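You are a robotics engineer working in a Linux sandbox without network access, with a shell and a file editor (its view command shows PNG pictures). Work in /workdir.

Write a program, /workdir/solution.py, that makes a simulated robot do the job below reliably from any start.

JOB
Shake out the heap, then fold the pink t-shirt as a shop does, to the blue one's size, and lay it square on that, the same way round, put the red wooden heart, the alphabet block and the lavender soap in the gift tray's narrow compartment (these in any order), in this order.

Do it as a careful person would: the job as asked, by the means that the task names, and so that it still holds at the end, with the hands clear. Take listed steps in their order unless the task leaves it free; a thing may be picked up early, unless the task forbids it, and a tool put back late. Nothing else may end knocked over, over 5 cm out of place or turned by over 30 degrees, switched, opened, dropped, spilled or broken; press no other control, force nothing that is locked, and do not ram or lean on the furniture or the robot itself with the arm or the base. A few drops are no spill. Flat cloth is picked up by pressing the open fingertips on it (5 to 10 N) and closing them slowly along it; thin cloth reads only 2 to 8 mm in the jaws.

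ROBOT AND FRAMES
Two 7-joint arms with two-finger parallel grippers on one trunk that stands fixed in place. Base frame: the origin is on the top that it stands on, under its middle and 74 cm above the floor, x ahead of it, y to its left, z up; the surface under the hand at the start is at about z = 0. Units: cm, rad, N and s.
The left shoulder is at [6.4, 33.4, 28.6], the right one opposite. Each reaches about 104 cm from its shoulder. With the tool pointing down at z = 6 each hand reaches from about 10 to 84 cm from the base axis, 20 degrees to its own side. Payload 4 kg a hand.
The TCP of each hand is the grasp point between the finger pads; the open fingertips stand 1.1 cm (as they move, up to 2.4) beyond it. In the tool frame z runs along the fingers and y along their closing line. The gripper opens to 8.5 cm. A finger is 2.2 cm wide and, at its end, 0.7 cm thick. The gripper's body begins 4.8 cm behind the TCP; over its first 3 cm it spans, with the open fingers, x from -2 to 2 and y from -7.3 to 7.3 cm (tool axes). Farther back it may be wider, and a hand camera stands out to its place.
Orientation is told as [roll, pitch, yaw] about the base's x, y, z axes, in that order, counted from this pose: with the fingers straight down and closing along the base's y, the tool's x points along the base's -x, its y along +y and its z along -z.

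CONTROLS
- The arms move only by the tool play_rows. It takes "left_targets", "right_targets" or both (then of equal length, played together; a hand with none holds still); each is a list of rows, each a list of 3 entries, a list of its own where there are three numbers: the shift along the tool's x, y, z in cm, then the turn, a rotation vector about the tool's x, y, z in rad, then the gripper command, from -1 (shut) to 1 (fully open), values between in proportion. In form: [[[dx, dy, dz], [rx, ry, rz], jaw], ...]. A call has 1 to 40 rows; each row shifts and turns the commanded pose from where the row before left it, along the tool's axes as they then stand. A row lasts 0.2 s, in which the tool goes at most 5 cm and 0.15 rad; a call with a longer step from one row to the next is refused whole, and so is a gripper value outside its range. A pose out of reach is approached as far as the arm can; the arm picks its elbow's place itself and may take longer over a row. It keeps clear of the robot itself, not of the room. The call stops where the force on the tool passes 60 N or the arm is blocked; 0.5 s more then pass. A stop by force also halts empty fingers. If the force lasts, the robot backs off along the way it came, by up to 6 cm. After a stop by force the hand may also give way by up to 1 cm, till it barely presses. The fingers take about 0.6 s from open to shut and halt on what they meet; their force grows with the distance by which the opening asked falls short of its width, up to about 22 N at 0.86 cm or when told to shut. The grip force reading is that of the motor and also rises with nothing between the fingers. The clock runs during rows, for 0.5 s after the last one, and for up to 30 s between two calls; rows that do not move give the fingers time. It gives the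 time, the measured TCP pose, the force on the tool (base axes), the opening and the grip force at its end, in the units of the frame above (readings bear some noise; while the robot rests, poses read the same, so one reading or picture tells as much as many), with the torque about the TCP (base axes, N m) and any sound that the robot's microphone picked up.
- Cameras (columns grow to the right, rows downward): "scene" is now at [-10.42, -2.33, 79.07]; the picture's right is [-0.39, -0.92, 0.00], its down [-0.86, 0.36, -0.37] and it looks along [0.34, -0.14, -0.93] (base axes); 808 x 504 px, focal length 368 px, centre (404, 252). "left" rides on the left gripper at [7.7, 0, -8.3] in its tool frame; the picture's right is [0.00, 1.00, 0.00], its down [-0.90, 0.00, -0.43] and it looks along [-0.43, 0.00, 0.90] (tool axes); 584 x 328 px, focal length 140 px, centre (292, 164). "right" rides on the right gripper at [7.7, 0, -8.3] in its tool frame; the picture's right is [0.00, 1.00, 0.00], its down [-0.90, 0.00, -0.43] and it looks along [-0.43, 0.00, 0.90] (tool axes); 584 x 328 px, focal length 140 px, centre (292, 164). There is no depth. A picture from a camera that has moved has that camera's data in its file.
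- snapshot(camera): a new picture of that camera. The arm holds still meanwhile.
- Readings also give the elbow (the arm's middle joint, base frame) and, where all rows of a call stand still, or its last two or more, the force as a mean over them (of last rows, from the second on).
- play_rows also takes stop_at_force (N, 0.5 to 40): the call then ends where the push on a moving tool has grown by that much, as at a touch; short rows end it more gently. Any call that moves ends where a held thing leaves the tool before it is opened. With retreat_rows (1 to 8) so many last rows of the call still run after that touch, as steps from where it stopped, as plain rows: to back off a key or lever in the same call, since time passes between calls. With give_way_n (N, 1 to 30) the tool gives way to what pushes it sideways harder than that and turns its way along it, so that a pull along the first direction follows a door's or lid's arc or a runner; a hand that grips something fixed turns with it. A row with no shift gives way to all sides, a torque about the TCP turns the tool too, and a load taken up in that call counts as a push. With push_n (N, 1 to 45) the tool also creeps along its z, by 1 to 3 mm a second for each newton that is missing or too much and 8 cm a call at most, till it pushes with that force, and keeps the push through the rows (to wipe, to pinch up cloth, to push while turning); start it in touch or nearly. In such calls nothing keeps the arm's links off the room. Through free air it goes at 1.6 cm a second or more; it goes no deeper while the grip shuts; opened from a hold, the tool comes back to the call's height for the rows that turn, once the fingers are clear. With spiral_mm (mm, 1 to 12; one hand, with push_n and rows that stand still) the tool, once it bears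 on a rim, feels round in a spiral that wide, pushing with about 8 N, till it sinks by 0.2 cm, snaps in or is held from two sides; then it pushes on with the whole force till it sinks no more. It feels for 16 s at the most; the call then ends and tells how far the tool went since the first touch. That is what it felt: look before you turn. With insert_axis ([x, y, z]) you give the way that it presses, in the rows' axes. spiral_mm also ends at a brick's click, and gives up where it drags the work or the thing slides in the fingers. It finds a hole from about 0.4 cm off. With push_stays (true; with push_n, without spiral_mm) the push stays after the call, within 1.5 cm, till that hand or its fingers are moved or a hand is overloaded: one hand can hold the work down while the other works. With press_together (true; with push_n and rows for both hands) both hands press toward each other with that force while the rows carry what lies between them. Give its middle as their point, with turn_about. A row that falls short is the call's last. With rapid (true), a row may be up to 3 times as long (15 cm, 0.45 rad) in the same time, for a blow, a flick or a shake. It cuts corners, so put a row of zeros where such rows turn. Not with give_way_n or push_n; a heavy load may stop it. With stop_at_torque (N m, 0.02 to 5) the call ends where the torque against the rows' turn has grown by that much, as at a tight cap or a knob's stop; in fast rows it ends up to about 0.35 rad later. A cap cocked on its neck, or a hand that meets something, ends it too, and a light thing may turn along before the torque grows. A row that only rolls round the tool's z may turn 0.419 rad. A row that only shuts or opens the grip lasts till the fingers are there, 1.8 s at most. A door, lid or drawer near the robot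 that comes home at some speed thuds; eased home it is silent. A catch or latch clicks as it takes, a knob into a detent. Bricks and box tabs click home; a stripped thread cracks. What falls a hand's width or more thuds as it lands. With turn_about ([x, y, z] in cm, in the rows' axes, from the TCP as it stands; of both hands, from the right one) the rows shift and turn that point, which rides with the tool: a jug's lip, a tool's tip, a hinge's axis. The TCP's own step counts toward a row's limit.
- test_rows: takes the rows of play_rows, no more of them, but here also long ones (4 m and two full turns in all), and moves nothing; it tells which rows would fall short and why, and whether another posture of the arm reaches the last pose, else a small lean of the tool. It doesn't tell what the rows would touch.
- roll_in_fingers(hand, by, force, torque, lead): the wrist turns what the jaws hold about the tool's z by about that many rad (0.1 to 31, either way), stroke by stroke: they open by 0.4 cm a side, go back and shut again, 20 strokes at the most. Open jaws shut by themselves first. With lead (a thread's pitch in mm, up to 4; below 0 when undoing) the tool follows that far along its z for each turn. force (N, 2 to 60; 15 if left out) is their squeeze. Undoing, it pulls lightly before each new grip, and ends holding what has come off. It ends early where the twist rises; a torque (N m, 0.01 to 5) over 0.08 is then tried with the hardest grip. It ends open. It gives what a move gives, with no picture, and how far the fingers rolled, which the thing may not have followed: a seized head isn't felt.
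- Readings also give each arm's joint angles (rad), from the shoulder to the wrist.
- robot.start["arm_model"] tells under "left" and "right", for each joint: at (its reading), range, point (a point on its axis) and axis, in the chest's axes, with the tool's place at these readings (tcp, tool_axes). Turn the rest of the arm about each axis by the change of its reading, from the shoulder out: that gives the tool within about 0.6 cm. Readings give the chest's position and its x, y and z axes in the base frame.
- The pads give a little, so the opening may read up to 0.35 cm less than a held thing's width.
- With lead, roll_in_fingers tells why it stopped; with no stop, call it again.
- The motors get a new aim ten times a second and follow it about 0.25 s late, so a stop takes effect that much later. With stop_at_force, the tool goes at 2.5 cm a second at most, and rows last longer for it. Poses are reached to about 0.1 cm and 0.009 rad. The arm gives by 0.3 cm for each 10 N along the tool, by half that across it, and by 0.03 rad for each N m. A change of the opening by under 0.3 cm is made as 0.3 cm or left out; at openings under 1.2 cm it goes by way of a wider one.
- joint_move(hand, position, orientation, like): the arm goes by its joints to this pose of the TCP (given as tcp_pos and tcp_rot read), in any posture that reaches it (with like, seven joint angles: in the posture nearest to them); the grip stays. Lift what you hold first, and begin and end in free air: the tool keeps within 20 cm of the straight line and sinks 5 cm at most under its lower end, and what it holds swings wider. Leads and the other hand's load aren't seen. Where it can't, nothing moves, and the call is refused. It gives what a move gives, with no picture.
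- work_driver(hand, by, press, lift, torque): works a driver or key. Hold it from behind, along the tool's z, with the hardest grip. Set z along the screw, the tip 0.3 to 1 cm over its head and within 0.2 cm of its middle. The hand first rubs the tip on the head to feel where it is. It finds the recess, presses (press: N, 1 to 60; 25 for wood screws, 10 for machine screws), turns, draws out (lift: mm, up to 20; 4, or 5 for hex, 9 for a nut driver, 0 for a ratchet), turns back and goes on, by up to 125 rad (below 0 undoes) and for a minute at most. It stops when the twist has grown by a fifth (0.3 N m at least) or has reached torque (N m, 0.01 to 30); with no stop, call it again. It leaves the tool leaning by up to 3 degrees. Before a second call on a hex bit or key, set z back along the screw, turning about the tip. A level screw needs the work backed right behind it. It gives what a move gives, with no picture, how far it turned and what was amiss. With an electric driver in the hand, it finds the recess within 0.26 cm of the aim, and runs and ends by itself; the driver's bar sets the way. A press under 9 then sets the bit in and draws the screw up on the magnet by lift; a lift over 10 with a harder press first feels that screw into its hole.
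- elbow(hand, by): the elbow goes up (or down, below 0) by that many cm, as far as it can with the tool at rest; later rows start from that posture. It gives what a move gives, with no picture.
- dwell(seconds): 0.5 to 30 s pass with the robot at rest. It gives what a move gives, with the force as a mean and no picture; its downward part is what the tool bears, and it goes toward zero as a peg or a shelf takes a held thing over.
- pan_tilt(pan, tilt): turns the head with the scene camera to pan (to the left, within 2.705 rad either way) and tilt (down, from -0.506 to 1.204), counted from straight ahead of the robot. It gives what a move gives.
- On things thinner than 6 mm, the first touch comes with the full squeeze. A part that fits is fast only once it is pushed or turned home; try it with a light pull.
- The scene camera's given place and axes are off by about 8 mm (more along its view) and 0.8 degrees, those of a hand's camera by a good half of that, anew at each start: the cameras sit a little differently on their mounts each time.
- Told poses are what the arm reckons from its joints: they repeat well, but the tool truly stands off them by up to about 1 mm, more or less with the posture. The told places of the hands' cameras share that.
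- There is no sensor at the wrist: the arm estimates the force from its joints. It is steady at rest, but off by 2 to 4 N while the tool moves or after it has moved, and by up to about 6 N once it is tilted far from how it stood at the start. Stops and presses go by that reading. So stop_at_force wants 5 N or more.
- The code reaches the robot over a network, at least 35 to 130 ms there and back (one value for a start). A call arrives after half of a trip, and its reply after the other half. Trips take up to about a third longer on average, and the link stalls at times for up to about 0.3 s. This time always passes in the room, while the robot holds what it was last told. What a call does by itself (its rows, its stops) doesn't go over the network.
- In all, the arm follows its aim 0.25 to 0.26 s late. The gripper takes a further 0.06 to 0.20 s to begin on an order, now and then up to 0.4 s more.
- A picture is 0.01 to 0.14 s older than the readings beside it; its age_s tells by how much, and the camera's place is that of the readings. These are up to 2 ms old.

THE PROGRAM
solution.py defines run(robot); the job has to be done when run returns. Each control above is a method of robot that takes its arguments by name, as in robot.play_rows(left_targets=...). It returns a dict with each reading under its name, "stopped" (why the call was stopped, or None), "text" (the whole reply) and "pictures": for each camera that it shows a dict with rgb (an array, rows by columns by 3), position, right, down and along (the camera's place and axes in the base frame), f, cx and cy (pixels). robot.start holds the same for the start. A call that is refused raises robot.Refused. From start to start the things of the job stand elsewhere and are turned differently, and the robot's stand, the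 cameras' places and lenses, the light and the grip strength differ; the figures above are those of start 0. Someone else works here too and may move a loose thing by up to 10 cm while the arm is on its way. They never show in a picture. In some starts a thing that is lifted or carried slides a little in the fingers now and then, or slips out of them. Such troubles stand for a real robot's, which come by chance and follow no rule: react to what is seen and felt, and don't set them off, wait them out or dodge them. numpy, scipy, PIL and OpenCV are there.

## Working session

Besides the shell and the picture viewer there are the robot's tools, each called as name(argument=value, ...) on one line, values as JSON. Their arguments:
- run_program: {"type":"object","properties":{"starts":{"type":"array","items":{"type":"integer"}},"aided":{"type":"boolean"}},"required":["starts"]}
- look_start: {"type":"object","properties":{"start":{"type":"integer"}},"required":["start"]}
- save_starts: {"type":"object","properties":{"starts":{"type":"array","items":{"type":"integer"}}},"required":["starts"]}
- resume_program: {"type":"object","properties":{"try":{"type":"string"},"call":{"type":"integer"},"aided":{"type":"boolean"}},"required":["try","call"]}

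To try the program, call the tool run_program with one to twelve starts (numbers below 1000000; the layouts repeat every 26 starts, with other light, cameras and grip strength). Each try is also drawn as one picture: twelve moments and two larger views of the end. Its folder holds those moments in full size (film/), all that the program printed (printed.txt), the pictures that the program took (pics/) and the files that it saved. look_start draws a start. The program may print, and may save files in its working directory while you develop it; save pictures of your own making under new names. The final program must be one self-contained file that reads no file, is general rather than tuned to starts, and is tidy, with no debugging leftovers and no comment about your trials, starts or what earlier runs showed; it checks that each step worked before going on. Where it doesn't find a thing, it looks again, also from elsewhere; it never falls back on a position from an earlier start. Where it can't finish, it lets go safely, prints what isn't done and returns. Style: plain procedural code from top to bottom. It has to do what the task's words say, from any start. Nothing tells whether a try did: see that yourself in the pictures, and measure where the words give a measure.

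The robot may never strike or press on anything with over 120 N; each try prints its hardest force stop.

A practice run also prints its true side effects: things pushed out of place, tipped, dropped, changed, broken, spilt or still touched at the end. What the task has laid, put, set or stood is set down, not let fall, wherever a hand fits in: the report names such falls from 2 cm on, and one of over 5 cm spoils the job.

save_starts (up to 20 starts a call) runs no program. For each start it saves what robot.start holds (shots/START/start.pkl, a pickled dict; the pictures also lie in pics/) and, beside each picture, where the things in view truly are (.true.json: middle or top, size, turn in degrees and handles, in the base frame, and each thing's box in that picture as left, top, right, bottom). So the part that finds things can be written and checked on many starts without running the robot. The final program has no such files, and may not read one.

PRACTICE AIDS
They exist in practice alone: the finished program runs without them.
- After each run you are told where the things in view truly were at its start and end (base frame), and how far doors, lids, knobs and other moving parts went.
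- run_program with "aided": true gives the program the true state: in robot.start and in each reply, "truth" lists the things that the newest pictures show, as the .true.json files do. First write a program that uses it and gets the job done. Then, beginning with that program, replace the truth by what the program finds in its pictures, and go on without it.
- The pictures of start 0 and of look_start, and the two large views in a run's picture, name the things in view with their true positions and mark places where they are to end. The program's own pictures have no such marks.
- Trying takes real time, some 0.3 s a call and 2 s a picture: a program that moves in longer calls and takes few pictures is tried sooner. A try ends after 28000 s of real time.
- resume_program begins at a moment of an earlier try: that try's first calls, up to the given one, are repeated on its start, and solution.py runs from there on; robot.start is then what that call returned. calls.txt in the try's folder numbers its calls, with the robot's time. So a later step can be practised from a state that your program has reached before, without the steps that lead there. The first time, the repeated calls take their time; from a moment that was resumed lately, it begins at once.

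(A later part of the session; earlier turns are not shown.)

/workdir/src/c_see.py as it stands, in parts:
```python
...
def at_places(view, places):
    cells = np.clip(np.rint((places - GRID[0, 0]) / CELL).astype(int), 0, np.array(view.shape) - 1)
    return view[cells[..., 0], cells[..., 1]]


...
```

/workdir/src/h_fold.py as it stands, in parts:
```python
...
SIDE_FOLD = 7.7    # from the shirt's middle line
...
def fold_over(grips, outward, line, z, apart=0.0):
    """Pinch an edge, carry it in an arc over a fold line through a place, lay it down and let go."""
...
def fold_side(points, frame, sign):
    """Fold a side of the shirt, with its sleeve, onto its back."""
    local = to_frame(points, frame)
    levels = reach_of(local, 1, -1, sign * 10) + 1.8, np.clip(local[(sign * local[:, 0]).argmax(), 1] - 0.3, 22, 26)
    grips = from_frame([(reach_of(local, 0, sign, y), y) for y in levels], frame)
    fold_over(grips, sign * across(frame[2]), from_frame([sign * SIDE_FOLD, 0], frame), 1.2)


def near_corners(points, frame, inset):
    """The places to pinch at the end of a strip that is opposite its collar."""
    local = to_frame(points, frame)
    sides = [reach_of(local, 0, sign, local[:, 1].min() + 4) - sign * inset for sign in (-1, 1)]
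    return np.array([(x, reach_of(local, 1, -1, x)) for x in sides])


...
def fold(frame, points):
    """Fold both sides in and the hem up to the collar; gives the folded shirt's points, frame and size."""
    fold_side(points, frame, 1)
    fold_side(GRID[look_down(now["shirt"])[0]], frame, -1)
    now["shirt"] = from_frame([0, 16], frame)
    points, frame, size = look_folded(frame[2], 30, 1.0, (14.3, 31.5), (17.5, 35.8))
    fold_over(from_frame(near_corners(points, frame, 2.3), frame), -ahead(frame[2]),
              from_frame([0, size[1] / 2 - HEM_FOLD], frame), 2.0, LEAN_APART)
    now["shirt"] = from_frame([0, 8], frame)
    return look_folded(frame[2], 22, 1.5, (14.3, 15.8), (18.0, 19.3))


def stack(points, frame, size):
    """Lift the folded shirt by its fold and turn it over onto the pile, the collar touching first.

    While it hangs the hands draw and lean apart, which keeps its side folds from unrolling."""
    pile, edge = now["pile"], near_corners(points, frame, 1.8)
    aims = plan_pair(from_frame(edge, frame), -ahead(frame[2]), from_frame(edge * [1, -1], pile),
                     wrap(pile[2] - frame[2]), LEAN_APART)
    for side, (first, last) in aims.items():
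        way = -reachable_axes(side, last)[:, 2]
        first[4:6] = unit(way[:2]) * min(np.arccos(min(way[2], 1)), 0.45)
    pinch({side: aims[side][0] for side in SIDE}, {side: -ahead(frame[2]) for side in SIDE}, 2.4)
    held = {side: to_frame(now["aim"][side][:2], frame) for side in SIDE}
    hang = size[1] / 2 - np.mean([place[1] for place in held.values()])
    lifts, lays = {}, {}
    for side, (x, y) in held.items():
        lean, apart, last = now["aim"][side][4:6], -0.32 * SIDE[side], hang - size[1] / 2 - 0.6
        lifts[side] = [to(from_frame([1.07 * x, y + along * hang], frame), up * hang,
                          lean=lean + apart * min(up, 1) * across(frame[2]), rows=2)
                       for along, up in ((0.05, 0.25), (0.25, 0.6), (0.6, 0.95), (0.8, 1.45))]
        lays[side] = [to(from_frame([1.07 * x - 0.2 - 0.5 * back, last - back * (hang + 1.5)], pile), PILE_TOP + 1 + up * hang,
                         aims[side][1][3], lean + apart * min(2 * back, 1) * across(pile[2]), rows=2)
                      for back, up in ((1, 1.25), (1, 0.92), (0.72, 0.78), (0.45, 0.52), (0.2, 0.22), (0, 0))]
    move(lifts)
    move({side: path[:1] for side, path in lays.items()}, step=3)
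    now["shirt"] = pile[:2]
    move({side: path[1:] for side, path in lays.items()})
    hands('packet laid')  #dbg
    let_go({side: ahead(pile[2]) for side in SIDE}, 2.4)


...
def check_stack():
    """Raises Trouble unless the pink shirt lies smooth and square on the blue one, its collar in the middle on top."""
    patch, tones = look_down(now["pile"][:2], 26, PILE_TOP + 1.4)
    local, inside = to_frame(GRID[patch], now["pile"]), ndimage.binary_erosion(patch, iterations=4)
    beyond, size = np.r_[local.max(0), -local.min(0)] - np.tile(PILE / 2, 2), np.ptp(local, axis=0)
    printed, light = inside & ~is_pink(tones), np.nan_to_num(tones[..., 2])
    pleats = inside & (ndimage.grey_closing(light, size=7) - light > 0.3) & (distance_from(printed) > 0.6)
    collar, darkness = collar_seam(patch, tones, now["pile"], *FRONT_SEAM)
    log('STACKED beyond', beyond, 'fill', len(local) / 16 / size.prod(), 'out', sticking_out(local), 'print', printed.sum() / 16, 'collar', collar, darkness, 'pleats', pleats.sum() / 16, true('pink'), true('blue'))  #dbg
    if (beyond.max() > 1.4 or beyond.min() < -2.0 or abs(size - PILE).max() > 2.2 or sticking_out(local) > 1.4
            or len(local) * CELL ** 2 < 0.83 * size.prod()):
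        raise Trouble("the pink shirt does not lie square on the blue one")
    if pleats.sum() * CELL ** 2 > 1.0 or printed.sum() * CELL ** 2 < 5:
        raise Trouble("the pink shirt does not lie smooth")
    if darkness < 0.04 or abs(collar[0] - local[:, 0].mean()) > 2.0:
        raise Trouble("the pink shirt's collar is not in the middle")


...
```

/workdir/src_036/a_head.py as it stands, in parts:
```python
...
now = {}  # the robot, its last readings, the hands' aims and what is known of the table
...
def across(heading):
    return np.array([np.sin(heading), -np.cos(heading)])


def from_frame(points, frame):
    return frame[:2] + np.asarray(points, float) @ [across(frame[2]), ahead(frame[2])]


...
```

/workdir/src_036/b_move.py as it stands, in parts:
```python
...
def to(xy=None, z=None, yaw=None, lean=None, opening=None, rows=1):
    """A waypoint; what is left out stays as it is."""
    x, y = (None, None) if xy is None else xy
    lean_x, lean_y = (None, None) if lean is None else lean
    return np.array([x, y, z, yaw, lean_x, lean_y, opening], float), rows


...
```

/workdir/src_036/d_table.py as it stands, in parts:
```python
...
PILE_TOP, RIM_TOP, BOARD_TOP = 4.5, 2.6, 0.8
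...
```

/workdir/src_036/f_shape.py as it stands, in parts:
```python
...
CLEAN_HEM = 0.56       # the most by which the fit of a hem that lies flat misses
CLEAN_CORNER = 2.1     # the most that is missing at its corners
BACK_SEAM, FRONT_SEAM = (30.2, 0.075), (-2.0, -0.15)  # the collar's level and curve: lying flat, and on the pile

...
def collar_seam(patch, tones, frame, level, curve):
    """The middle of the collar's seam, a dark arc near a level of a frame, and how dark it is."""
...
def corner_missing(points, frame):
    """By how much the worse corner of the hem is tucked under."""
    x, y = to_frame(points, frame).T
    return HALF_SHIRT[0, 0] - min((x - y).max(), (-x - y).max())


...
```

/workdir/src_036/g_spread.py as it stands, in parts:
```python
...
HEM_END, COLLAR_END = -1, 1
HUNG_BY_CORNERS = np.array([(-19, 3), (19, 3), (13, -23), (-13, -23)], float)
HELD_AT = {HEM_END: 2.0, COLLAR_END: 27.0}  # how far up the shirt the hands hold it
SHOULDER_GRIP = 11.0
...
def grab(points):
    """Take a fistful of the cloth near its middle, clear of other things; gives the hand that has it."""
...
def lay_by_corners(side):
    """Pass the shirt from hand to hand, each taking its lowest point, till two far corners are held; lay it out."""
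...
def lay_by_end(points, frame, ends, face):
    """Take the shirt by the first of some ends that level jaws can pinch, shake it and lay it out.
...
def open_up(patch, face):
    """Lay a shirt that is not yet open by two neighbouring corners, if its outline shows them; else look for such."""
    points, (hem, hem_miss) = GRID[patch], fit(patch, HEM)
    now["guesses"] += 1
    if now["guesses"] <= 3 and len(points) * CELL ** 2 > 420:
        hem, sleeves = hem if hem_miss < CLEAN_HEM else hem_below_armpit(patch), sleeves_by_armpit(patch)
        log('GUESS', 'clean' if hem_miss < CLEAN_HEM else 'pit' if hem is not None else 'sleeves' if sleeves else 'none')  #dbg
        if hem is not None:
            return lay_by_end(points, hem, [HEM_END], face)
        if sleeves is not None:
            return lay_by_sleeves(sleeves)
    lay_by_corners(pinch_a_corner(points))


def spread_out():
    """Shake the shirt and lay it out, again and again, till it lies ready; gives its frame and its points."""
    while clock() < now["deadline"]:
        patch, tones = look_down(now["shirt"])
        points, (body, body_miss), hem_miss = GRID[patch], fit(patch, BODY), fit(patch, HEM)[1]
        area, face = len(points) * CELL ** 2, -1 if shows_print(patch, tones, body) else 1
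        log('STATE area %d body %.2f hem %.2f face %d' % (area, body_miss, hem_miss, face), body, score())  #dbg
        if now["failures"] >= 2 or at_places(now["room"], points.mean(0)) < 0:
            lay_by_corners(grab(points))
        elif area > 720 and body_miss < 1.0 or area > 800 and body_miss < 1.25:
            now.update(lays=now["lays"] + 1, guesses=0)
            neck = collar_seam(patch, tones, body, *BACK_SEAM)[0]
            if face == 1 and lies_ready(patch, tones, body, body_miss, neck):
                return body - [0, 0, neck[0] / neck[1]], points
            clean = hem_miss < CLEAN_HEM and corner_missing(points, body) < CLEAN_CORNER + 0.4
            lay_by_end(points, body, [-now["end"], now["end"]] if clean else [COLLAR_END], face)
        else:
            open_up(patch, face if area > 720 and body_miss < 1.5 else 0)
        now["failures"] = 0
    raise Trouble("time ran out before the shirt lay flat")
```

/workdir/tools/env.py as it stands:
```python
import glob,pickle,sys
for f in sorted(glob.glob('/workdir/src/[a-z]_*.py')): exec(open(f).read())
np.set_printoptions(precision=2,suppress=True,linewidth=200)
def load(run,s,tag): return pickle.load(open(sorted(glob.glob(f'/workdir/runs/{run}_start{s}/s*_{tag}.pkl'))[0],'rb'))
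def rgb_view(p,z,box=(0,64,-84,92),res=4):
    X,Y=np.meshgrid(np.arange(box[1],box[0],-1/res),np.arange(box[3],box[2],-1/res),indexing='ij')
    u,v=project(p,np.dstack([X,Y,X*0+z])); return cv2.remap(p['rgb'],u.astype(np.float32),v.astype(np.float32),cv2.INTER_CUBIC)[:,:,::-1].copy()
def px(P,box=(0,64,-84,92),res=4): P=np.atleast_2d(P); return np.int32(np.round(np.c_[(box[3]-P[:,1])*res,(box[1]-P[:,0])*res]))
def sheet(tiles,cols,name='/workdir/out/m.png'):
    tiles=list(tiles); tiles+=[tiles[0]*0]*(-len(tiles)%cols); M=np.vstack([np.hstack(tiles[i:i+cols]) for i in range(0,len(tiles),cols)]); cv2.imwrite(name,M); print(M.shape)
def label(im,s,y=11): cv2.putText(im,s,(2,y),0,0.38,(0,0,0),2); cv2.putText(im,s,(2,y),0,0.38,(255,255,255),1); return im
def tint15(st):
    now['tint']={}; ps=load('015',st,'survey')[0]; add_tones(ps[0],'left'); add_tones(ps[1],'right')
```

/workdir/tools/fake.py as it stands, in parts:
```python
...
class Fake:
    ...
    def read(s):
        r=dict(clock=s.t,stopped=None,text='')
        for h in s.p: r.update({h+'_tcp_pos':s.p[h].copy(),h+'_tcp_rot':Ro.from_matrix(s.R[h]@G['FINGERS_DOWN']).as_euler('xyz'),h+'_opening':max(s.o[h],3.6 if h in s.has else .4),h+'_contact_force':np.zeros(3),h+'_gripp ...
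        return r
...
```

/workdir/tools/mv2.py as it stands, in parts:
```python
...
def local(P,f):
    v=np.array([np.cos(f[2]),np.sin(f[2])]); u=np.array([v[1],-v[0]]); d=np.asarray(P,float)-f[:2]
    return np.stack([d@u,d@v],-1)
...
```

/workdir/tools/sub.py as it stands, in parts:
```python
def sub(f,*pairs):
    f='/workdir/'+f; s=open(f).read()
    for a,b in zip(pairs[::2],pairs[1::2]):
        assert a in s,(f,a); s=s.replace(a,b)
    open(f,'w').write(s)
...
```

```bash
cd /workdir; cat src/k_items.py src/z_run.py src/dbg.py; cat tools/build.sh tools/cap.py tools/x3.py; cat variants.json tools/variants.json 2>/dev/null
```

```text
# ---------------------------------------------------------------- filling the narrow compartment

SLOTS = {"block": -6.4, "soap": 0.0, "heart": 6.4}  # from the compartment's middle, to the right
CARRY_HEIGHT, OVER_RIM = 4.0, 5.3


def in_compartment(place):
    return (abs(to_frame(place, now["tray"]) + [0, COMPARTMENT_FROM_TRAY]) < [9.7, 2.3]).all()


def look_at_tray(side):
    """Find the tray anew, and note how low a hand may go while it handles the small things."""
    for z in (22, 30, 38):
        picture = hover(from_frame([0, -3], tray_of(now["pile"])), z, side)
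        pile = find_pile(picture, covered=True) if z > 22 else None
        tray = find_tray(picture, tray_of(now["pile"] if pile is None else pile))
        log('tray', tray, now['ts'], true('compartment'))  #dbg
        if tray is not None:
            now.update(tray=tray, pile=np.r_[from_frame([0, TRAY_FROM_PILE], tray), tray[2]])
            return map_heights((now["board"], BOARD + 1, BOARD_TOP + 0.2), (tray, TRAY, 0.6),
                               (now["pile"], PILE + 2, PILE_TOP + 4))
    raise Trouble("the tray is not in sight")


def search_item(name, first):
    """An item's frame, looked for from over a place and then along the way from the board to the tray."""
    compartment = from_frame([0, -COMPARTMENT_FROM_TRAY], now["tray"])
    places = [first, *from_frame([(0, 10), (0, -10)], now["board"]), *np.linspace(compartment, now["board"][:2], 4)[:3],
              *from_frame([(-14, 0), (14, 0)], now["board"]), now["middle"]]
    for place in places:
        found = find_item(name, hover(np.clip(place, [18, -60], [52, 66]), 14, upright=False))
        log('search', name, place, found, now.get('bs'), true(name))  #dbg
        if found is not None:
            return found
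    raise Trouble("the %s is not in sight" % name)


def plan_item(name, found):
    """The hand for an item, and its aims for taking it and for setting it down with the jaws along the compartment."""
    tray = now["tray"]
    slot, along = from_frame([SLOTS[name], -COMPARTMENT_FROM_TRAY], tray), tray[2] + np.pi / 2
    closings = [found[2], found[2] + np.pi / 2][:1 + (name == "block")]
    if (abs(to_frame(found[:2], tray)) < TRAY / 2).all():
        closings = [along]
    plans = [{side: [aim_at(found[:2], 1.5, closing), aim_at(slot, 1.5, closing + wrap(along - closing, np.pi) + turn)]}
             for side in SIDE for closing in closings for turn in (0, -np.pi, np.pi)]
    (side, (take, put)), = easiest(plans)[1].items()
    log('item', name, side, take, put, easiest(plans)[2])  #dbg
    return side, take, put


def take_item(name, side, aim):
    """Look at an item from near, close the jaws on it and lift it; gives its width."""
    travel({side: to(aim[:2], 12, aim[3], (0, 0), 6.4)}, 12)
    for back, z in ((0, 9), (0, 14), (5, 12)):
        move({side: [to(aim[:2] + back * ahead(aim[3]), z)]})
        picture = look(side)
        found = find_item(name, picture)
        keep('near', {k: v for k, v in picture.items() if k != 'tones'}, side)  #dbg
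        log('near', name, found, true(name))  #dbg
        if found is not None and np.linalg.norm(found[:2] - aim[:2]) < 3:
            break
    else:
        raise Trouble("the %s is not where it was" % name)
    move({side: [to(found[:2], 8), to(z=6)]})
    if lower(side) > 1.0:
        raise Trouble("a finger came down on a thing")
    move({side: [to(opening=0, rows=5)]})
    width = float(reading(side, "opening"))
    hands('took')  #dbg
    if width < 1.2:
        raise Trouble("the jaws missed the %s" % name)
    move({side: [to(z=CARRY_HEIGHT, rows=3)]})
    return width


def set_item_down(side, aim, width):
    """Carry an item low into the compartment from its right end, set it down and let go."""
    tray = now["tray"]
    entry = from_frame([TRAY[0] / 2 + 5, -COMPARTMENT_FROM_TRAY], tray)
    move({side: [to(entry, yaw=aim[3]), to(z=OVER_RIM, rows=2), to(aim[:2])]}, step=2.5)
    for shift in (0, -1, 1):
        move({side: [to(z=CARRY_HEIGHT), to(aim[:2] + shift * ahead(tray[2]), rows=2)]})
        if reading(side, "opening") < 1.2:
            raise Trouble("a thing slipped from the hand")
        if lower(side) < 1.4:
            break
    hands('set down')  #dbg
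    move({side: [to(opening=width + 1.3, rows=5), to(z=6, rows=4), to(z=12)]})


def put_item(name):
    """Bring an item into the compartment, till it is seen to lie there."""
    found = search_item(name, now["board"][:2])
    if not in_compartment(found[:2]):
        look_at_tray(plan_item(name, found)[0])
        side, take, put = plan_item(name, found)
        step_aside(OTHER[side], take, put)
        set_item_down(side, put, take_item(name, side, take))
        if not in_compartment(search_item(name, put[:2])[:2]):
            raise Trouble("the %s is not in the compartment" % name)
# ---------------------------------------------------------------- the job

def recover():
    """Set down whatever the hands hold and bring them up."""
    high = [side for side in SIDE if holds(side) and fingertips(side)[2] > 14][:1]
    try:
        for side in SIDE:
            if side not in high:
                if holds(side) and fingertips(side)[2] <= 14:
                    lower(side)
                opening = max(PINCH_OPENING, min(reading(side, "opening") + 1.3, OPEN))
                move({side: [to(opening=opening, rows=4)]}, may_stop=True)
                move({side: [rise(side, 16)]})
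        for side in high:
            let_go({side: ahead(lay_as_rope(side)[2])}, PINCH_OPENING)
    except Trouble as e:
        log('RECOVER failed', e)  #dbg
        still = [0, 0, 0]
        call("play_rows", **{side + "_targets": [[still, still, 0.3]] * 3 + [[[0, 0, -3], still, 0.3]] * 4 for side in SIDE})
        take_posture()


def attempt(what, seconds, step, *arguments):
    """Do a step, and again after each failure, till it works or its time is up."""
    now.update(deadline=clock() + seconds, failures=0)
    while True:
        try:
            return step(*arguments)
        except Trouble as trouble:
            log('TROUBLE', what[:16], trouble); hands('at')  #dbg
            now["failures"] += 1
            recover()
            if clock() > now["deadline"]:
                return print("Not done: %s (%s)" % (what, trouble))


def run(robot):
    now.update(robot=robot, reading=robot.start, aim={}, tint={}, offset={}, lays=0, guesses=0, end=COLLAR_END)
    map_heights()
    try:
        take_posture()
        find_cameras()
        survey()
        log('map', now['pile'], now['board'], now['shirt'])  #dbg
        attempt("shaking the heap", 100, shake_heap)
        stops = way_for_board()
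        log('stops', stops)  #dbg
        for stop in stops:
            attempt("making room", 60, push_board, stop)
        choose_work_place()
        save_now()  #dbg
        attempt("folding the pink shirt and laying it on the blue one", TIME_FOR_SHIRT, lay_shirt_on_pile)
        save_now()  #dbg
        for stop in stops[-2::-1] + [now["board_home"][:2]]:
            attempt("putting the board back", 120, push_board, stop)
        for name in SLOTS:
            attempt("putting the %s in the narrow compartment" % name, 200, put_item, name)
        keep('end', {k: v for k, v in hover(from_frame([0, -3], now["tray"]), 20, 'left').items() if k != 'tones'}, 'left')  #dbg
        travel({side: to([42, 25 * sign], 34, np.pi, (0, 0), OPEN) for side, sign in SIDE.items()}, 14)
    except Trouble as trouble:
        print("The job is not finished: %s" % trouble)
    print('clock', round(now['reading']['clock']))  #dbg
import os, pickle, time, builtins, sys
np.set_printoptions(precision=1, suppress=True, linewidth=220)
_log = open('log.txt', 'w', buffering=1) if 'runs' in os.getcwd() else sys.stdout
def log(*a):
    builtins.print("[%d %.0f]" % (now.get('n', 0), now['reading']['clock'] if 'reading' in now else 0), *[round(float(x), 2) if isinstance(x, (float, np.floating)) else x for x in a], file=_log)
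_call = call
def call(name, **kw):
    now['n'] = now.get('n', 0) + 1
    r = _call(name, **kw)
    for t in r.get('truth') or []:
        now.setdefault('truth', {})[t['name']] = t
    if r.get('stopped') and 'stop_at_force' not in kw: log('STOP', r['stopped'])
    return r
def true(name):
    return next((t for n, t in now.get('truth', {}).items() if name in n), None)
def keep(tag, *things):
    pickle.dump((things, now.get('truth'), now.get('tint')), open("s%03d_%s.pkl" % (now['n'], tag), 'wb'))
def hands(tag):
    log(tag, *["%s:%s F%s o%s j3 %.2f" % (s[0], fingertips(s), reading(s, 'contact_force'), reading(s, 'opening'), reading(s, 'joint angles')[2]) for s in SIDE])
def score():
    t = true('pink')
    if not t or 'own_corners' not in t: return ''
    return 'open %.2f top %.1f' % (t['lies_open'], t['top_z'])
def save_now():
    pickle.dump({k: v for k, v in now.items() if k not in ('robot', 'reading')}, open("n%03d.now" % now['n'], 'wb'))
def run_number():
    return int(os.getcwd().split('/')[-1][:3]) if 'runs' in os.getcwd() else int(os.environ.get('RUN', 0))
def aims_from_readings():
    call('dwell', seconds=0.5)
    for s in SIDE: now['aim'][s] = np.r_[fingertips(s), np.pi, 0, 0, reading(s, 'opening')]
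#!/bin/bash
# build.sh [extra_file] : development build with logging
cd /workdir; (for f in src/[a-z]_*.py src/dbg.py $1; do cat $f; echo; echo; done) > solution.py; python3 -c "import ast;ast.parse(open('solution.py').read())" && wc -l solution.py
TIME_FOR_SHIRT = 850
_attempt = attempt
def attempt(what, seconds, step, *a):
    done = []
    _attempt(what, seconds, lambda *b: (step(*b), done.append(1)), *a)
    if not done and 'folding' in what: raise Trouble('cap')
import json, glob, re
def peek(tag):
    r = call('snapshot', camera='scene'); t = true('pink'); mid, span, h = pair_now(); fr = np.r_[mid, h]
    C = np.array(t['own_corners'] + [t['neck']]); L = np.c_[to_frame(C[:, :2], fr), C[:, 2]]
    log('PEEK', tag, 'z %.1f' % now['aim']['left'][2], 'hem', *L[:2], 'sleeves', *L[2:4], 'neck', L[4])
def stack_x(points, frame, size, V):
    pile, local = now["pile"], to_frame(points, frame)
    sides = [reach_of(local, 0, sign, local[:, 1].min() + 4) - sign * V.get('inset', 2.3) for sign in (-1, 1)]
    edge = np.array([(x, reach_of(local, 1, -1, x)) for x in sides])
    aims = plan_pair(from_frame(edge, frame), -ahead(frame[2]), from_frame(edge * [1, -1], pile), wrap(pile[2] - frame[2]), LEAN_APART)
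    for side, (first, last) in aims.items():
        way = -reachable_axes(side, last)[:, 2]
        first[4:6] = unit(way[:2]) * min(np.arccos(min(way[2], 1)), 0.45)
    pinch({side: aims[side][0] for side in SIDE}, {side: -ahead(frame[2]) for side in SIDE}, V.get('bite', 2.4))
    held = {side: to_frame(now["aim"][side][:2], frame) for side in SIDE}
    hang = size[1] / 2 - np.mean([place[1] for place in held.values()])
    k = V.get('spread', 1.0); P = V.get('peek')
    lift = {side: [to(from_frame(held[side] * [k, 1] + [0, along * hang], frame), up * hang, lean=now['aim'][side][4:6] - SIDE[side] * across(frame[2]) * V.get('twist', 0) * min(up, 1), rows=V.get('rows', 2))
                 for along, up in V.get('lift', ((0.05, 0.25), (0.25, 0.6), (0.6, 0.95), (0.8, 1.45)))] for side in SIDE}
    lay = V.get('lay', ((1, 1.25), (1, 0.92), (0.72, 0.78), (0.45, 0.52), (0.2, 0.22), (0, 0)))
    paths = {side: [to(from_frame([held[side][0] * (k if back > 0.3 else V.get('end', k)) - V.get('left', 0) * (0.3 + 0.7 * min(back, 1)), hang - size[1] / 2 + V.get('far', 0.3) - back * (hang + V.get('drag', 1.5))], pile),
                       PILE_TOP + 1 + up * hang, aims[side][1][3], now['aim'][side][4:6] - SIDE[side] * across(pile[2]) * V.get('twist', 0) * min(back * 2, 1), rows=V.get('rows', 2)) for back, up in lay] for side in SIDE}
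    now["shirt"] = pile[:2]
    if V.get('once'):
        move({side: lift[side] + paths[side] for side in SIDE}, step=V.get('step', 4.5), **({'rapid': True} if V.get('step', 0) > 5 else {}))
    else:
        if P:
            move({s: p[:3] for s, p in lift.items()}); peek('lifting'); move({s: p[3:] for s, p in lift.items()}); peek('lifted')
        else: move(lift)
        move({side: path[:1] for side, path in paths.items()}, step=V.get('step', 3))
        if P:
            peek('arrived'); call('dwell', seconds=1); peek('waited')
            for j in range(1, len(lay)):
                move({side: path[j:j + 1] for side, path in paths.items()}); peek('lay%d' % j)
        else: call('dwell', seconds=V.get('wait', 0.5)); peek('arrived'); move({side: path[1:] for side, path in paths.items()})
    peek('laid')
    let_go({side: ahead(pile[2]) for side in SIDE}, 2.4)
def run(robot):
    start = os.getcwd().split('start')[-1]; X = json.load(open('/workdir/variants.json')); V = X['v'][(run_number() - X['first']) % len(X['v'])]
    src = '/workdir/runs/027_start' + start; n = {'49': 137, '37': 198, '57': 172, '80': 202, '38': 182}[start]
    now.update(pickle.load(open(sorted(glob.glob(src + '/n*.now'))[0], 'rb'))); now.update(robot=robot, reading=robot.start, n=n + 2, deadline=1e9)
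    aims_from_readings(); log('VARIANT', V)
    now['pile'] = np.array(re.search(r'\] pile \[([-\d. ]+)\]', open(src + '/log.txt').read()).group(1).split(), float)
    pic = pickle.load(open(src + '/s%03d_hover.pkl' % (n + 2), 'rb'))[0][0]; now['pile'] = find_pile(add_tones(pic, 'left')); map_table()
    things = pickle.load(open(src + '/s%03d_down.pkl' % n, 'rb'))[0]
    patch = pink_patch(add_tones(things[0], things[1]), 1.5); frame, size = box_around(GRID[patch], 0); log('FOLDED', frame, size)
    stack_x(GRID[patch], frame, size, V)
    try: check_stack()
    except Trouble as e: log('TROUBLE', e)
{"first":38,"v":[{"twist":0.32,"spread":1.0,"end":1.08,"inset":1.8,"far":-0.3,"left":0.7},{"twist":0.32,"spread":0.9,"end":1.08,"inset":1.8,"far":-0.3,"left":0.7},{"twist":0.5,"spread":1.0,"end":1.08,"inset":1.8,"far":-0.3,"left":0.7},{"twist":0.32,"spread":1.0,"end":1.08,"inset":1.2,"far":-0.3,"left":0.7}]}
```

```bash
cd /workdir; cp -r src src_041; grep -h "STACKED" runs/03[6-9]_*/log.txt runs/04*/log.txt | sed 's/{.*//' | cut -c1-170; grep -h "] place" runs/037*/log.txt
```

```text
[155 291] STACKED beyond [ 0.9  1.4  0.3 -1.4] fill 0.89 print 9.12 collar [-0.5 -2.2] 0.11 pleats 0.0 
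[190 354] STACKED beyond [ 0.1 -0.5  1.3  0.5] fill 0.9 out 0.5 print 7.69 collar [-2.  -2.8] 0.08 pleats 0.0 
[165 318] STACKED beyond [1.9 0.3 0.3 0.4] fill 0.82 out 1.15 print 8.5 collar [-0.2 -2.5] 0.1 pleats 0.0 
[335 653] STACKED beyond [ 1.6  0.1  0.5 -0.2] fill 0.85 out 0.61 print 7.31 collar [ 2.5 -2.2] 0.09 pleats 0.0 
[276 540] STACKED beyond [-0.3 -1.3  0.5  1. ] fill 0.9 out 0.58 print 10.94 collar [-1.2 -4.5] 0.03 pleats 0.0 
[427 848] STACKED beyond [ 1.9 -2.   1.   1.1] fill 0.86 out 0.72 print 10.62 collar [-4.5 -3.5] 0.03 pleats 0.0 
[187 350] STACKED beyond [ 1.7 -1.   0.2  0.7] fill 0.84 out 0.97 print 11.38 collar [-0.2 -4.2] 0.07 pleats 0.62 
[373 704] STACKED beyond [ 0.2 -1.1 -0.6  0.4] fill 0.9 out 0.79 print 12.75 collar [ 0.8 -4.5] 0.09 pleats 0.0 
[182 366] STACKED beyond [ 1.3 -0.3  1.1 -0.3] fill 0.86 out 1.19 print 7.88 collar [-0.8 -4.2] 0.08 pleats 0.0 
[336 656] STACKED beyond [ 0.9 -0.3 -0.1  0.1] fill 0.89 out 0.78 print 8.25 collar [ 0.2 -3.5] 0.11 pleats 0.0 
[259 491] STACKED beyond [-0.1 -0.4  0.4  0.5] fill 0.89 out 0.47 print 8.5 collar [ 1.5 -3.2] 0.12 pleats 0.0 
[179 348] STACKED beyond [ 1.8  1.   1.3 -1.3] fill 0.81 out 1.17 print 5.44 collar [ 3.  -0.8] 0.11 pleats 0.56 
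[503 972] STACKED beyond [ 0.5  0.2  0.2 -0.8] fill 0.86 out 1.04 print 8.38 collar [-0.2 -2.5] 0.12 pleats 0.0 
[156 282] STACKED beyond [ 0.4 -0.6  0.6  0.8] fill 0.9 out 0.48 print 8.06 collar [-0.2 -4. ] 0.09 pleats 0.0 
[193 370] STACKED beyond [ 2.  -0.2  0.1  0.9] fill 0.81 out 0.63 print 7.69 collar [ 1.8 -3.8] 0.12 pleats 0.0 
[346 672] STACKED beyond [-0.7 -0.8  0.1  0.2] fill 0.91 out 0.76 print 7.94 collar [-0.5 -4. ] 0.12 pleats 0.0 
[221 430] STACKED beyond [ 0.1 -1.   1.6  0.8] fill 0.88 out 0.68 print 7.44 collar [-1.  -4.2] 0.08 pleats 0.0 
[427 820] STACKED beyond [ 0.8 -1.1  0.1  1.2] fill 0.87 out 0.72 print 7.62 collar [ 0.5 -4. ] 0.08 pleats 0.0 
[300 566] STACKED beyond [ 0.5 -1.1  0.2  1. ] fill 0.89 out 0.51 print 9.94 collar [ 0.5 -3.8] 0.08 pleats 0.0 
[339 651] STACKED beyond [ 0.7 -0.2  0.5  0.7] fill 0.86 out 0.68 print 7.06 collar [ 0.8 -2.5] 0.1 pleats 0.0 
[155 292] STACKED beyond [ 0.5  0.1 -0.1 -1. ] fill 0.88 out 0.66 print 7.44 collar [-0.5 -2.8] 0.11 pleats 0.0 
[155 293] STACKED beyond [-0.1  0.1  0.2 -0.5] fill 0.9 out 0.42 print 9.19 collar [-0.8 -3. ] 0.12 pleats 0.0 
[155 292] STACKED beyond [ 0.6  0.5 -0.1 -0.6] fill 0.86 out 0.72 print 6.94 collar [-0.5 -2.5] 0.1 pleats 0.0 
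[155 293] STACKED beyond [-0.3 -0.   0.9 -0.3] fill 0.9 out 0.31 print 11.06 collar [-1.5 -3. ] 0.12 pleats 0.0 
[39 80] place [ 20.4 -15.    0. ] 0.0
[49 93] place [20.4 -4.   0. ] 0.0
[53 107] place [20.4 -5.   0. ] 0.0
[49 93] place [20.4 11.   0. ] 0.0
[49 104] place [ 20.4 -12.    0. ] 0.0
[53 103] place [ 20.4 -19.    0. ] 0.01
[39 86] place [20.4 10.   0. ] 0.0
[39 71] place [20.6  7.1 -0.4] 0.09
[39 75] place [20.4  8.   0. ] 0.0
[49 98] place [ 20.4 -15.7  -0.1] 0.01
[39 79] place [ 20.4 -10.    0. ] 0.0
[39 75] place [20.4  5.   0. ] 0.0
```

```bash
cd /workdir; grep -E "STATE|lay_by_end|ready|TROUBLE|FOLDED|GUESS" runs/037_start107/log.txt | cut -c1-190; echo; grep -E "STATE|lay_by_end|ready|TROUBLE|FOLDED|GUESS" runs/037_start110/log.txt | cut -c1-190
```

```text
[53 97] STATE area 308 body 2.01 hem 1.08 face 1 [38.6  2.3 -0.1] open 0.31 top 8.7
[86 157] STATE area 738 body 1.49 hem 0.19 face 1 [36.4  9.9 -1.7] open 0.75 top 4.6
[86 157] GUESS clean
[86 157] lay_by_end -1 face 1 [ 34.  -18.1  -1.6] heading -1.57 side strain 0.15 tilt 0.0
[103 193] STATE area 872 body 0.35 hem 0.20 face 1 [ 33.1 -19.8   1.6] open 0.87 top 3.5
[103 193] ready? miss 0.35 rough 3.24 sleeves -16.36 15.64 corner 0.41 neck [-1.5 30.7] leeway 0.0
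[103 193] lay_by_end 1 face 1 [47.4 -4.   0. ] heading 0.0 home strain 0.41 tilt 0.0
[121 230] STATE area 945 body 0.46 hem 0.20 face 1 [19.1 -4.4 -0. ] open 0.98 top 1.6
[121 230] ready? miss 0.46 rough 2.75 sleeves -20.18 20.14 corner -0.06 neck [ 1.  31.2] leeway 0.0
[141 270] FOLDED [35.1 -5.4 -0. ] [16.  34.4] 0.94 10.83 open 0.54 top 2.8
[151 289] FOLDED [45.2 -6.  -0. ] [15.8 17.5] 0.93 8.85 open 0.27 top 3.7
[165 318] TROUBLE folding the pink the pink shirt does not lie square on the blue one
[171 325] STATE area 374 body 2.23 hem 1.42 face -1 [31.3 34.5  0.4] open 0.30 top 7.6
[220 422] STATE area 562 body 1.74 hem 1.02 face 1 [ 38.1 -16.1   2.1] open 0.59 top 2.7
[220 422] GUESS sleeves
[240 461] STATE area 626 body 1.53 hem 0.33 face 1 [ 36.6 -16.8   1.8] open 0.63 top 3.5
[240 461] GUESS clean
[240 461] lay_by_end -1 face 0 [ 34.  -18.1  -1.6] heading -1.57 side strain 0.14 tilt 0.0
[257 495] STATE area 880 body 0.47 hem 0.23 face -1 [ 34.3 -20.1   1.6] open 0.90 top 2.9
[257 495] lay_by_end 1 face -1 [47.4 -4.   0. ] heading 0.0 home strain 0.41 tilt 0.0
[275 532] STATE area 889 body 0.76 hem 0.72 face 1 [19.9 -6.6  0. ] open 0.91 top 2.3
[275 532] ready? miss 0.76 rough 3.46 sleeves -22.1 17.4 corner 4.08 neck [-4.  30.2] leeway 0.0
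[275 532] lay_by_end 1 face 1 [47.4 -4.   0. ] heading 0.0 home strain 0.39 tilt 0.0
[291 564] STATE area 926 body 0.51 hem 0.33 face 1 [18.8 -5.2  0.1] open 0.95 top 2.2
[291 564] ready? miss 0.51 rough 2.98 sleeves -20.79 19.36 corner 1.96 neck [-1.  30.7] leeway 0.17
[311 605] FOLDED [34.9 -2.8  0.1] [16.2 34.5] 0.93 9.23 open 0.54 top 2.4
[321 625] FOLDED [44.9 -1.3  0.2] [16.7 18. ] 0.87 8.66 open 0.28 top 3.8
[335 653] TROUBLE folding the pink the pink shirt does not lie square on the blue one
[341 659] STATE area 370 body 2.22 hem 1.51 face -1 [29.5 38.1  0.5] open 0.30 top 7.7
[388 757] STATE area 665 body 1.48 hem 1.02 face 1 [ 38.2 -18.1   1.9] open 0.69 top 1.8
[388 757] GUESS sleeves
[407 788] STATE area 662 body 1.57 hem 0.36 face 1 [36.9  7.8 -1.7] open 0.69 top 2.1
[407 788] GUESS clean
[407 788] lay_by_end -1 face 0 [ 34.  -18.1  -1.6] heading -1.57 side strain 0.14 tilt 0.0
[425 822] STATE area 868 body 0.42 hem 0.18 face -1 [ 35.2 -19.9   1.6] open 0.88 top 3.3
[425 822] lay_by_end 1 face -1 [47.4 -4.   0. ] heading 0.0 home strain 0.41 tilt 0.0
[442 857] STATE area 836 body 1.09 hem 1.04 face 1 [20.2 -4.2 -0.1] open 0.85 top 3.2
[442 857] ready? miss 1.09 rough 4.92 sleeves -22.17 15.55 corner 4.19 neck [-4.5 30.2] leeway 0.5
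[442 857] lay_by_end 1 face 1 [47.4 -4.   0. ] heading 0.0 home strain 0.39 tilt 0.0
[460 889] STATE area 839 body 1.10 hem 0.99 face 1 [18.8 -5.2  0. ] open 0.86 top 3.3
[460 889] ready? miss 1.1 rough 4.74 sleeves -20.11 16.52 corner 4.85 neck [-4.2 29.9] leeway 0.67
[460 889] lay_by_end 1 face 1 [47.4 -4.   0. ] heading 0.0 home strain 0.39 tilt 0.0
[477 919] STATE area 846 body 1.09 hem 0.99 face 1 [18.9 -6.   0. ] open 0.87 top 2.9
[477 919] ready? miss 1.09 rough 5.16 sleeves -20.99 15.26 corner 4.9 neck [ 0.8 29.2] leeway 0.83
[477 919] lay_by_end 1 face 1 [47.4 -4.   0. ] heading 0.0 home strain 0.39 tilt 0.0
[491 945] TROUBLE folding the pink time ran out before the shirt lay flat

[55 110] STATE area 216 body 2.35 hem 1.84 face 1 [47.2  7.  -2.7] open 0.20 top 9.3
[93 183] STATE area 418 body 1.91 hem 0.85 face 1 [23.  -9.3  0. ] open 0.45 top 3.0
[127 242] STATE area 629 body 1.63 hem 0.93 face -1 [38.   9.1 -1.9] open 0.67 top 2.3
[127 242] GUESS sleeves
[147 274] STATE area 657 body 1.57 hem 0.42 face 1 [ 37.8 -16.8   1.8] open 0.69 top 2.1
[147 274] GUESS clean
[147 274] lay_by_end -1 face 0 [ 34.  -19.1  -1.6] heading -1.57 side strain 0.14 tilt 0.0
[164 307] STATE area 874 body 0.42 hem 0.22 face 1 [ 33.9 -21.1   1.6] open 0.90 top 3.0
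[164 307] ready? miss 0.42 rough 2.95 sleeves -16.4 14.94 corner 0.88 neck [-1.2 30.9] leeway 0.0
[164 307] lay_by_end 1 face 1 [47.4 -5.   0. ] heading 0.0 home strain 0.4 tilt 0.0
[181 342] STATE area 917 body 0.42 hem 0.23 face 1 [18.7 -6.1  0. ] open 0.95 top 2.4
[181 342] ready? miss 0.42 rough 3.06 sleeves -21.35 18.74 corner 1.18 neck [-2.5 31.2] leeway 0.0
[181 342] lay_by_end 1 face 1 [ 34.  -15.9  -1.6] heading -1.57 side strain 0.16 tilt 0.0
[198 375] STATE area 925 body 0.35 hem 0.24 face 1 [32.5 11.7 -1.5] open 0.95 top 1.8
[198 375] ready? miss 0.35 rough 2.74 sleeves -21.28 19.57 corner 1.16 neck [-2.  31.2] leeway 0.0
[198 375] lay_by_end -1 face 1 [22.4 -5.   3.1] heading 0.0 home strain 0.12 tilt 0.0
[215 412] STATE area 863 body 0.52 hem 0.33 face 1 [20.3 -5.9  0.1] open 0.90 top 2.9
[215 412] ready? miss 0.52 rough 2.93 sleeves -17.06 14.67 corner 1.62 neck [-1.5 30.9] leeway 0.0
[215 412] lay_by_end 1 face 1 [47.4 -5.   0. ] heading 0.0 home strain 0.39 tilt 0.0
[232 443] STATE area 901 body 0.50 hem 0.22 face 1 [18.9 -5.7  0.1] open 0.94 top 2.1
[232 443] ready? miss 0.5 rough 2.8 sleeves -18.19 19.41 corner 1.48 neck [-1.5 31.2] leeway 0.17
[252 484] FOLDED [35.1 -4.3  0.1] [14.8 33.7] 0.93 9.63 open 0.49 top 3.5
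[262 510] FOLDED [44.4 -3.4  0.1] [15.1 16.9] 0.95 4.13 open 0.26 top 3.8
[276 540] TROUBLE folding the pink the pink shirt's collar is not in the middle
[282 546] STATE area 341 body 2.24 hem 1.58 face 1 [35.2 25.9  1.8] open 0.27 top 7.9
[329 649] STATE area 673 body 1.36 hem 0.99 face -1 [ 38.  -20.1   1.9] open 0.71 top 2.3
[329 649] GUESS sleeves
[349 687] STATE area 638 body 1.68 hem 0.43 face 1 [46.8 -5.4 -3.1] open 0.67 top 2.2
[349 687] GUESS clean
[349 687] lay_by_end -1 face 0 [ 34.  -19.1  -1.6] heading -1.57 side strain 0.15 tilt 0.0
[366 721] STATE area 876 body 0.46 hem 0.21 face 1 [ 33.9 -20.4   1.6] open 0.90 top 3.1
[366 721] ready? miss 0.46 rough 2.71 sleeves -15.28 15.97 corner 0.42 neck [ 1.2 31.2] leeway 0.33
[366 721] lay_by_end 1 face 1 [47.4 -5.   0. ] heading 0.0 home strain 0.4 tilt 0.0
[383 758] STATE area 918 body 0.33 hem 0.30 face 1 [18.5 -5.  -0.1] open 0.97 top 1.6
[383 758] ready? miss 0.33 rough 2.99 sleeves -19.92 20.71 corner 0.71 neck [ 0.5 30.7] leeway 0.5
[403 797] FOLDED [34.4 -6.3 -0.1] [15.1 33.8] 0.95 8.34 open 0.52 top 3.5
[413 819] FOLDED [43.3 -6.8 -0. ] [15.3 16.7] 0.96 6.05 open 0.27 top 4.0
[427 848] TROUBLE folding the pink the pink shirt does not lie square on the blue one
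[433 855] STATE area 370 body 2.13 hem 1.29 face -1 [26.5 33.6  0. ] open 0.30 top 8.0
[483 958] TROUBLE folding the pink stopped in row 2 (right hand): the force on the tool passed its limit at 60 N (the readings are from after the stop); the commanded pose is now the measure
```

```bash
cd /workdir; cat > /tmp/e.py <<'EOF'
exec(open('/workdir/tools/sub.py').read())
sub('src/h_fold.py',
 '''    While it hangs the hands draw and lean apart, which keeps its side folds from unrolling."""
    pile, edge = now["pile"], near_corners(points, frame, 1.8)''',
 '''    While it hangs the fold is left slack and the wrists lean apart, which keeps the side folds from unrolling."""
    pile, edge = now["pile"], near_corners(points, frame, 1.6)''',
 'hang - size[1] / 2 - 0.6', 'hang - size[1] / 2 - 0.2',
 'from_frame([1.07 * x, y + along * hang], frame)', 'from_frame([0.92 * x, y + along * hang], frame)',
 '''        lays[side] = [to(from_frame([1.07 * x - 0.2 - 0.5 * back, last - back * (hang + 1.5)], pile), PILE_TOP + 1 + up * hang,
                         aims[side][1][3], lean + apart * min(2 * back, 1) * across(pile[2]), rows=2)
''',
 '''        lays[side] = [to(from_frame([x * (0.92 if back > 0.3 else 1.08) - 0.15 - 0.35 * back,
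                                     last - back * (hang + 1.5)], pile), PILE_TOP + 1 + up * hang,
                         aims[side][1][3], lean + apart * min(2 * back, 1) * across(pile[2]), rows=2)
''',
 '''    """Fold a side of the shirt, with its sleeve, onto its back."""''',
 '''    """Fold a side of the shirt, with its sleeve, onto its back; the hem end gets a little narrower."""''',
 'fold_over(grips, sign * across(frame[2]), from_frame([sign * SIDE_FOLD, 0], frame), 1.2)',
 'fold_over(grips, sign * across(frame[2] - sign * 0.018), from_frame([sign * SIDE_FOLD, 26], frame), 1.2)',
 '(14.3, 31.5)', '(14.0, 31.5)', '(14.3, 15.8)', '(14.0, 15.8)',
 '''    collar, darkness = collar_seam(patch, tones, now["pile"], *FRONT_SEAM)
''', '''    near_edge = np.r_[from_frame([local[:, 0].mean(), local[:, 1].min()], now["pile"]), now["pile"][2]]
    collar, darkness = collar_seam(patch, tones, near_edge, *FRONT_SEAM)
''',
 'abs(collar[0] - local[:, 0].mean()) > 2.0', 'abs(collar[0]) > 2.0')
sub('src/f_shape.py',
 'BACK_SEAM, FRONT_SEAM = (30.2, 0.075), (-2.0, -0.15)  # the collar\'s level and curve: lying flat, and on the pile',
 '''BACK_SEAM = 30.2, 0.075  # the collar's level from the hem and its curve, when the shirt lies face down
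FRONT_SEAM = 5.6, -0.15  # its level from the near edge and its curve, when the shirt lies on the pile''')
sub('src/g_spread.py', 'COLLAR_END: 27.0', 'COLLAR_END: 27.7',
 '''    now["guesses"] += 1
''', '''    now.update(guesses=now["guesses"] + 1, repeats=0)
''',
 '''        if now["failures"] >= 2 or at_places(now["room"], points.mean(0)) < 0:
            lay_by_corners(grab(points))
        elif area > 720 and body_miss < 1.0 or area > 800 and body_miss < 1.25:
            now.update(lays=now["lays"] + 1, guesses=0)
''', '''        lies_open = area > 720 and body_miss < 1.0 or area > 800 and body_miss < 1.25
        clean = hem_miss < CLEAN_HEM and corner_missing(points, body) < CLEAN_CORNER + 0.4
        if now["failures"] >= 2 or at_places(now["room"], points.mean(0)) < 0:
            lay_by_corners(grab(points))
        elif lies_open and (clean or now["repeats"] < 2):
            now.update(lays=now["lays"] + 1, guesses=0, repeats=0 if clean else now["repeats"] + 1)
''',
 '''            clean = hem_miss < CLEAN_HEM and corner_missing(points, body) < CLEAN_CORNER + 0.4
            lay_by_end(points, body, [-now''', '''            lay_by_end(points, body, [-now''')
sub('src/z_run.py', 'lays=0, guesses=0, end=COLLAR_END)', 'lays=0, guesses=0, repeats=0, end=COLLAR_END)')
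EOF
cat tools/sub.py; python3 /tmp/e.py; sed -i 's/TIME_FOR_SHIRT = 850/TIME_FOR_SHIRT = 900/' tools/cap.py; tools/build.sh tools/cap.py; cat tools/fk.sh tools/chk.py
```

```text
def sub(f,*pairs):
    f='/workdir/'+f; s=open(f).read()
    for a,b in zip(pairs[::2],pairs[1::2]):
        assert a in s,(f,a); s=s.replace(a,b)
    open(f,'w').write(s)
def between(f,a,b,new):
    f='/workdir/'+f; s=open(f).read(); i=s.index(a); j=s.index(b,i) if b else len(s); open(f,'w').write(s[:i]+new+s[j:])
1604 solution.py
f() { python3 tools/fake.py $1 2>&1 | grep -E "place|pair|TROUBLE|Error|overlap|clock" | sed -E 's/^\[[0-9 ]+\] //; s/\[ *[-0-9.]+ +[-0-9.]+ +[-0-9.]+ +[-0-9.]+ +([-0-9.]+) +([-0-9.]+) +[-0-9.]+ *\]/(\1,\2)/g; s/pair//; s/tilt/t/; s/overlap/ov/' | tr '\n' '|' | cut -c1-300 | sed "s/^/$1 /"; echo; }
export -f f; echo $@ | tr ' ' '\n' | xargs -P2 -I{} bash -c "f {} > /tmp/fk_{}.txt"; for l in $@; do cat /tmp/fk_$l.txt; done | grep .
exec(open('/workdir/tools/env.py').read())
def log(*a): print(*[round(float(x),2) if isinstance(x,(float,np.floating)) else x for x in a[:-2]],end=' ')
def true(n): return None
np.set_printoptions(precision=1,suppress=True,linewidth=200)
for a in sys.argv[1:]:
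    r,s,n=a.split(':'); things,truth,tint=pickle.load(open(glob.glob(f'runs/{r}_start{s}/s{int(n):03d}_*.pkl')[0],'rb')); now['tint']=tint
    b=truth['folded blue baby t-shirt']; now['pile']=np.r_[b['centre'][:2],np.radians(b['yaw']-90)]; p=add_tones(things[0],things[1])
    look_down=lambda m,z,h:(pink_patch(p,h),tones_at(p,GRID,h)); print(a,end=' ')
    try: check_stack(); print('ok')
    except Trouble as e: print(str(e)[15:32])
```

```bash
cd /workdir; A=$(for d in runs/037_start*; do s=${d##*start}; grep STACKED $d/log.txt | sed -E "s/^\[([0-9]+) .*/037:$s:\1/"; done); python3 tools/chk.py $A 2>&1 | cut -c1-190; bash tools/fk.sh 0 3 7 15
```

```text
037:104:190 STACKED beyond [0.  0.  1.5 0.2] fill 0.89 out 0.6 print 7.69 collar [-1.2  6.8] 0.08 pleats 0.0 does not lie squa
037:107:165 STACKED beyond [1.8 0.5 0.4 0. ] fill 0.83 out 1.15 print 8.5 collar [-0.5  6.8] 0.1 pleats 0.0 does not lie squa
037:107:335 STACKED beyond [ 1.5  0.4  0.5 -0.5] fill 0.86 out 0.55 print 7.31 collar [1.5 6.3] 0.09 pleats 0.0 does not lie squa
037:110:276 STACKED beyond [-0.3 -1.2  0.5  1. ] fill 0.89 out 0.66 print 10.94 collar [-0.8  4.8] 0.09 pleats 0.0 ok
037:110:427 STACKED beyond [ 1.9 -1.9  1.   1.1] fill 0.85 out 0.56 print 10.62 collar [-1.8  4.1] 0.09 pleats 0.0 does not lie squa
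037:112:187 STACKED beyond [ 1.7 -0.9  0.2  0.6] fill 0.84 out 0.98 print 11.38 collar [0.5 5.1] 0.07 pleats 0.62 does not lie squa
037:112:373 STACKED beyond [ 0.3 -1.  -0.6  0.3] fill 0.89 out 0.8 print 12.75 collar [0.8 4.8] 0.09 pleats 0.0 ok
037:114:182 STACKED beyond [ 1.4  0.1  1.1 -0.7] fill 0.85 out 1.16 print 7.88 collar [0.  4.3] 0.08 pleats 0.0 does not lie squa
037:114:336 STACKED beyond [ 0.9  0.2 -0.3 -0.3] fill 0.89 out 0.73 print 8.25 collar [-0.2  5.6] 0.11 pleats 0.0 ok
037:117:259 STACKED beyond [0.  0.1 0.3 0.1] fill 0.87 out 0.55 print 8.5 collar [1.  6.1] 0.12 pleats 0.0 ok
037:118:179 STACKED beyond [ 1.8  1.2  1.3 -1.7] fill 0.82 out 1.32 print 5.44 collar [2.8 6.6] 0.11 pleats 0.56 does not lie squa
037:118:503 STACKED beyond [ 0.5  0.6  0.2 -1.1] fill 0.85 out 1.1 print 8.38 collar [0.2 5.6] 0.12 pleats 0.0 ok
037:121:156 STACKED beyond [ 0.5 -0.3  0.5  0.5] fill 0.9 out 0.47 print 8.06 collar [-0.5  5.6] 0.1 pleats 0.0 ok
037:122:193 STACKED beyond [ 2.  -0.1 -0.   0.8] fill 0.82 out 0.59 print 7.69 collar [1.  6.1] 0.12 pleats 0.0 does not lie squa
037:122:346 STACKED beyond [-0.7 -0.7  0.1  0.1] fill 0.91 out 0.68 print 7.94 collar [0.  5.1] 0.12 pleats 0.0 ok
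037:125:221 STACKED beyond [-0.1 -0.8  1.8  0.6] fill 0.89 out 0.67 print 7.44 collar [-0.8  5.3] 0.08 pleats 0.0 does not lie squa
037:125:427 STACKED beyond [ 0.6 -0.8  0.3  0.8] fill 0.87 out 0.6 print 7.62 collar [0.  6.1] 0.08 pleats 0.0 ok
037:128:300 STACKED beyond [ 0.8 -0.9 -0.1  0.8] fill 0.89 out 0.49 print 9.94 collar [0.  6.1] 0.08 pleats 0.0 ok
037:129:339 STACKED beyond [0.7 0.1 0.5 0.4] fill 0.87 out 0.86 print 7.06 collar [1.  7.1] 0.1 pleats 0.0 ok
0 place [ 20.4 -15.    0. ] 0.0| 0.06 (0.,0.) (0.,0.) t 0.0| 0.07 (0.,0.) (0.,0.) t 0.0| 0.45 (0.,0.5) (0.,0.4) t 0.0| 0.17 (0.,0.1) (0.,-0.1) t 0.0|clock 381|
3 place [20.4 -4.   0. ] 0.0| 0.07 (0.,0.) (0.,0.) t 0.0| 0.07 (0.,0.) (0.,0.) t 0.0| 0.19 (0.,0.1) (0.,-0.1) t 0.0| 0.33 (0.,0.1) (0.,-0.1) t 0.0|clock 413|
7 place [20.4  3.   0. ] 0.0| 0.07 (0.,0.) (0.,0.) t 0.0| 0.08 (0.,0.) (0.,0.) t 0.0| 0.19 (0.,0.1) (0.,-0.1) t 0.0| 0.24 (0.,0.1) (0.,-0.1) t 0.0|clock 352|
15 place [20.4 18.   0. ] 0.01| 0.08 (0.,0.) (0.,0.) t 0.0| 0.18 (0.1,0.) (0.1,0.) t 0.03| 0.67 (0.,-0.4) (0.,-0.5) t 0.09| 0.48 (-0.,0.1) (0.,-0.1) t 0.0|clock 357|
```

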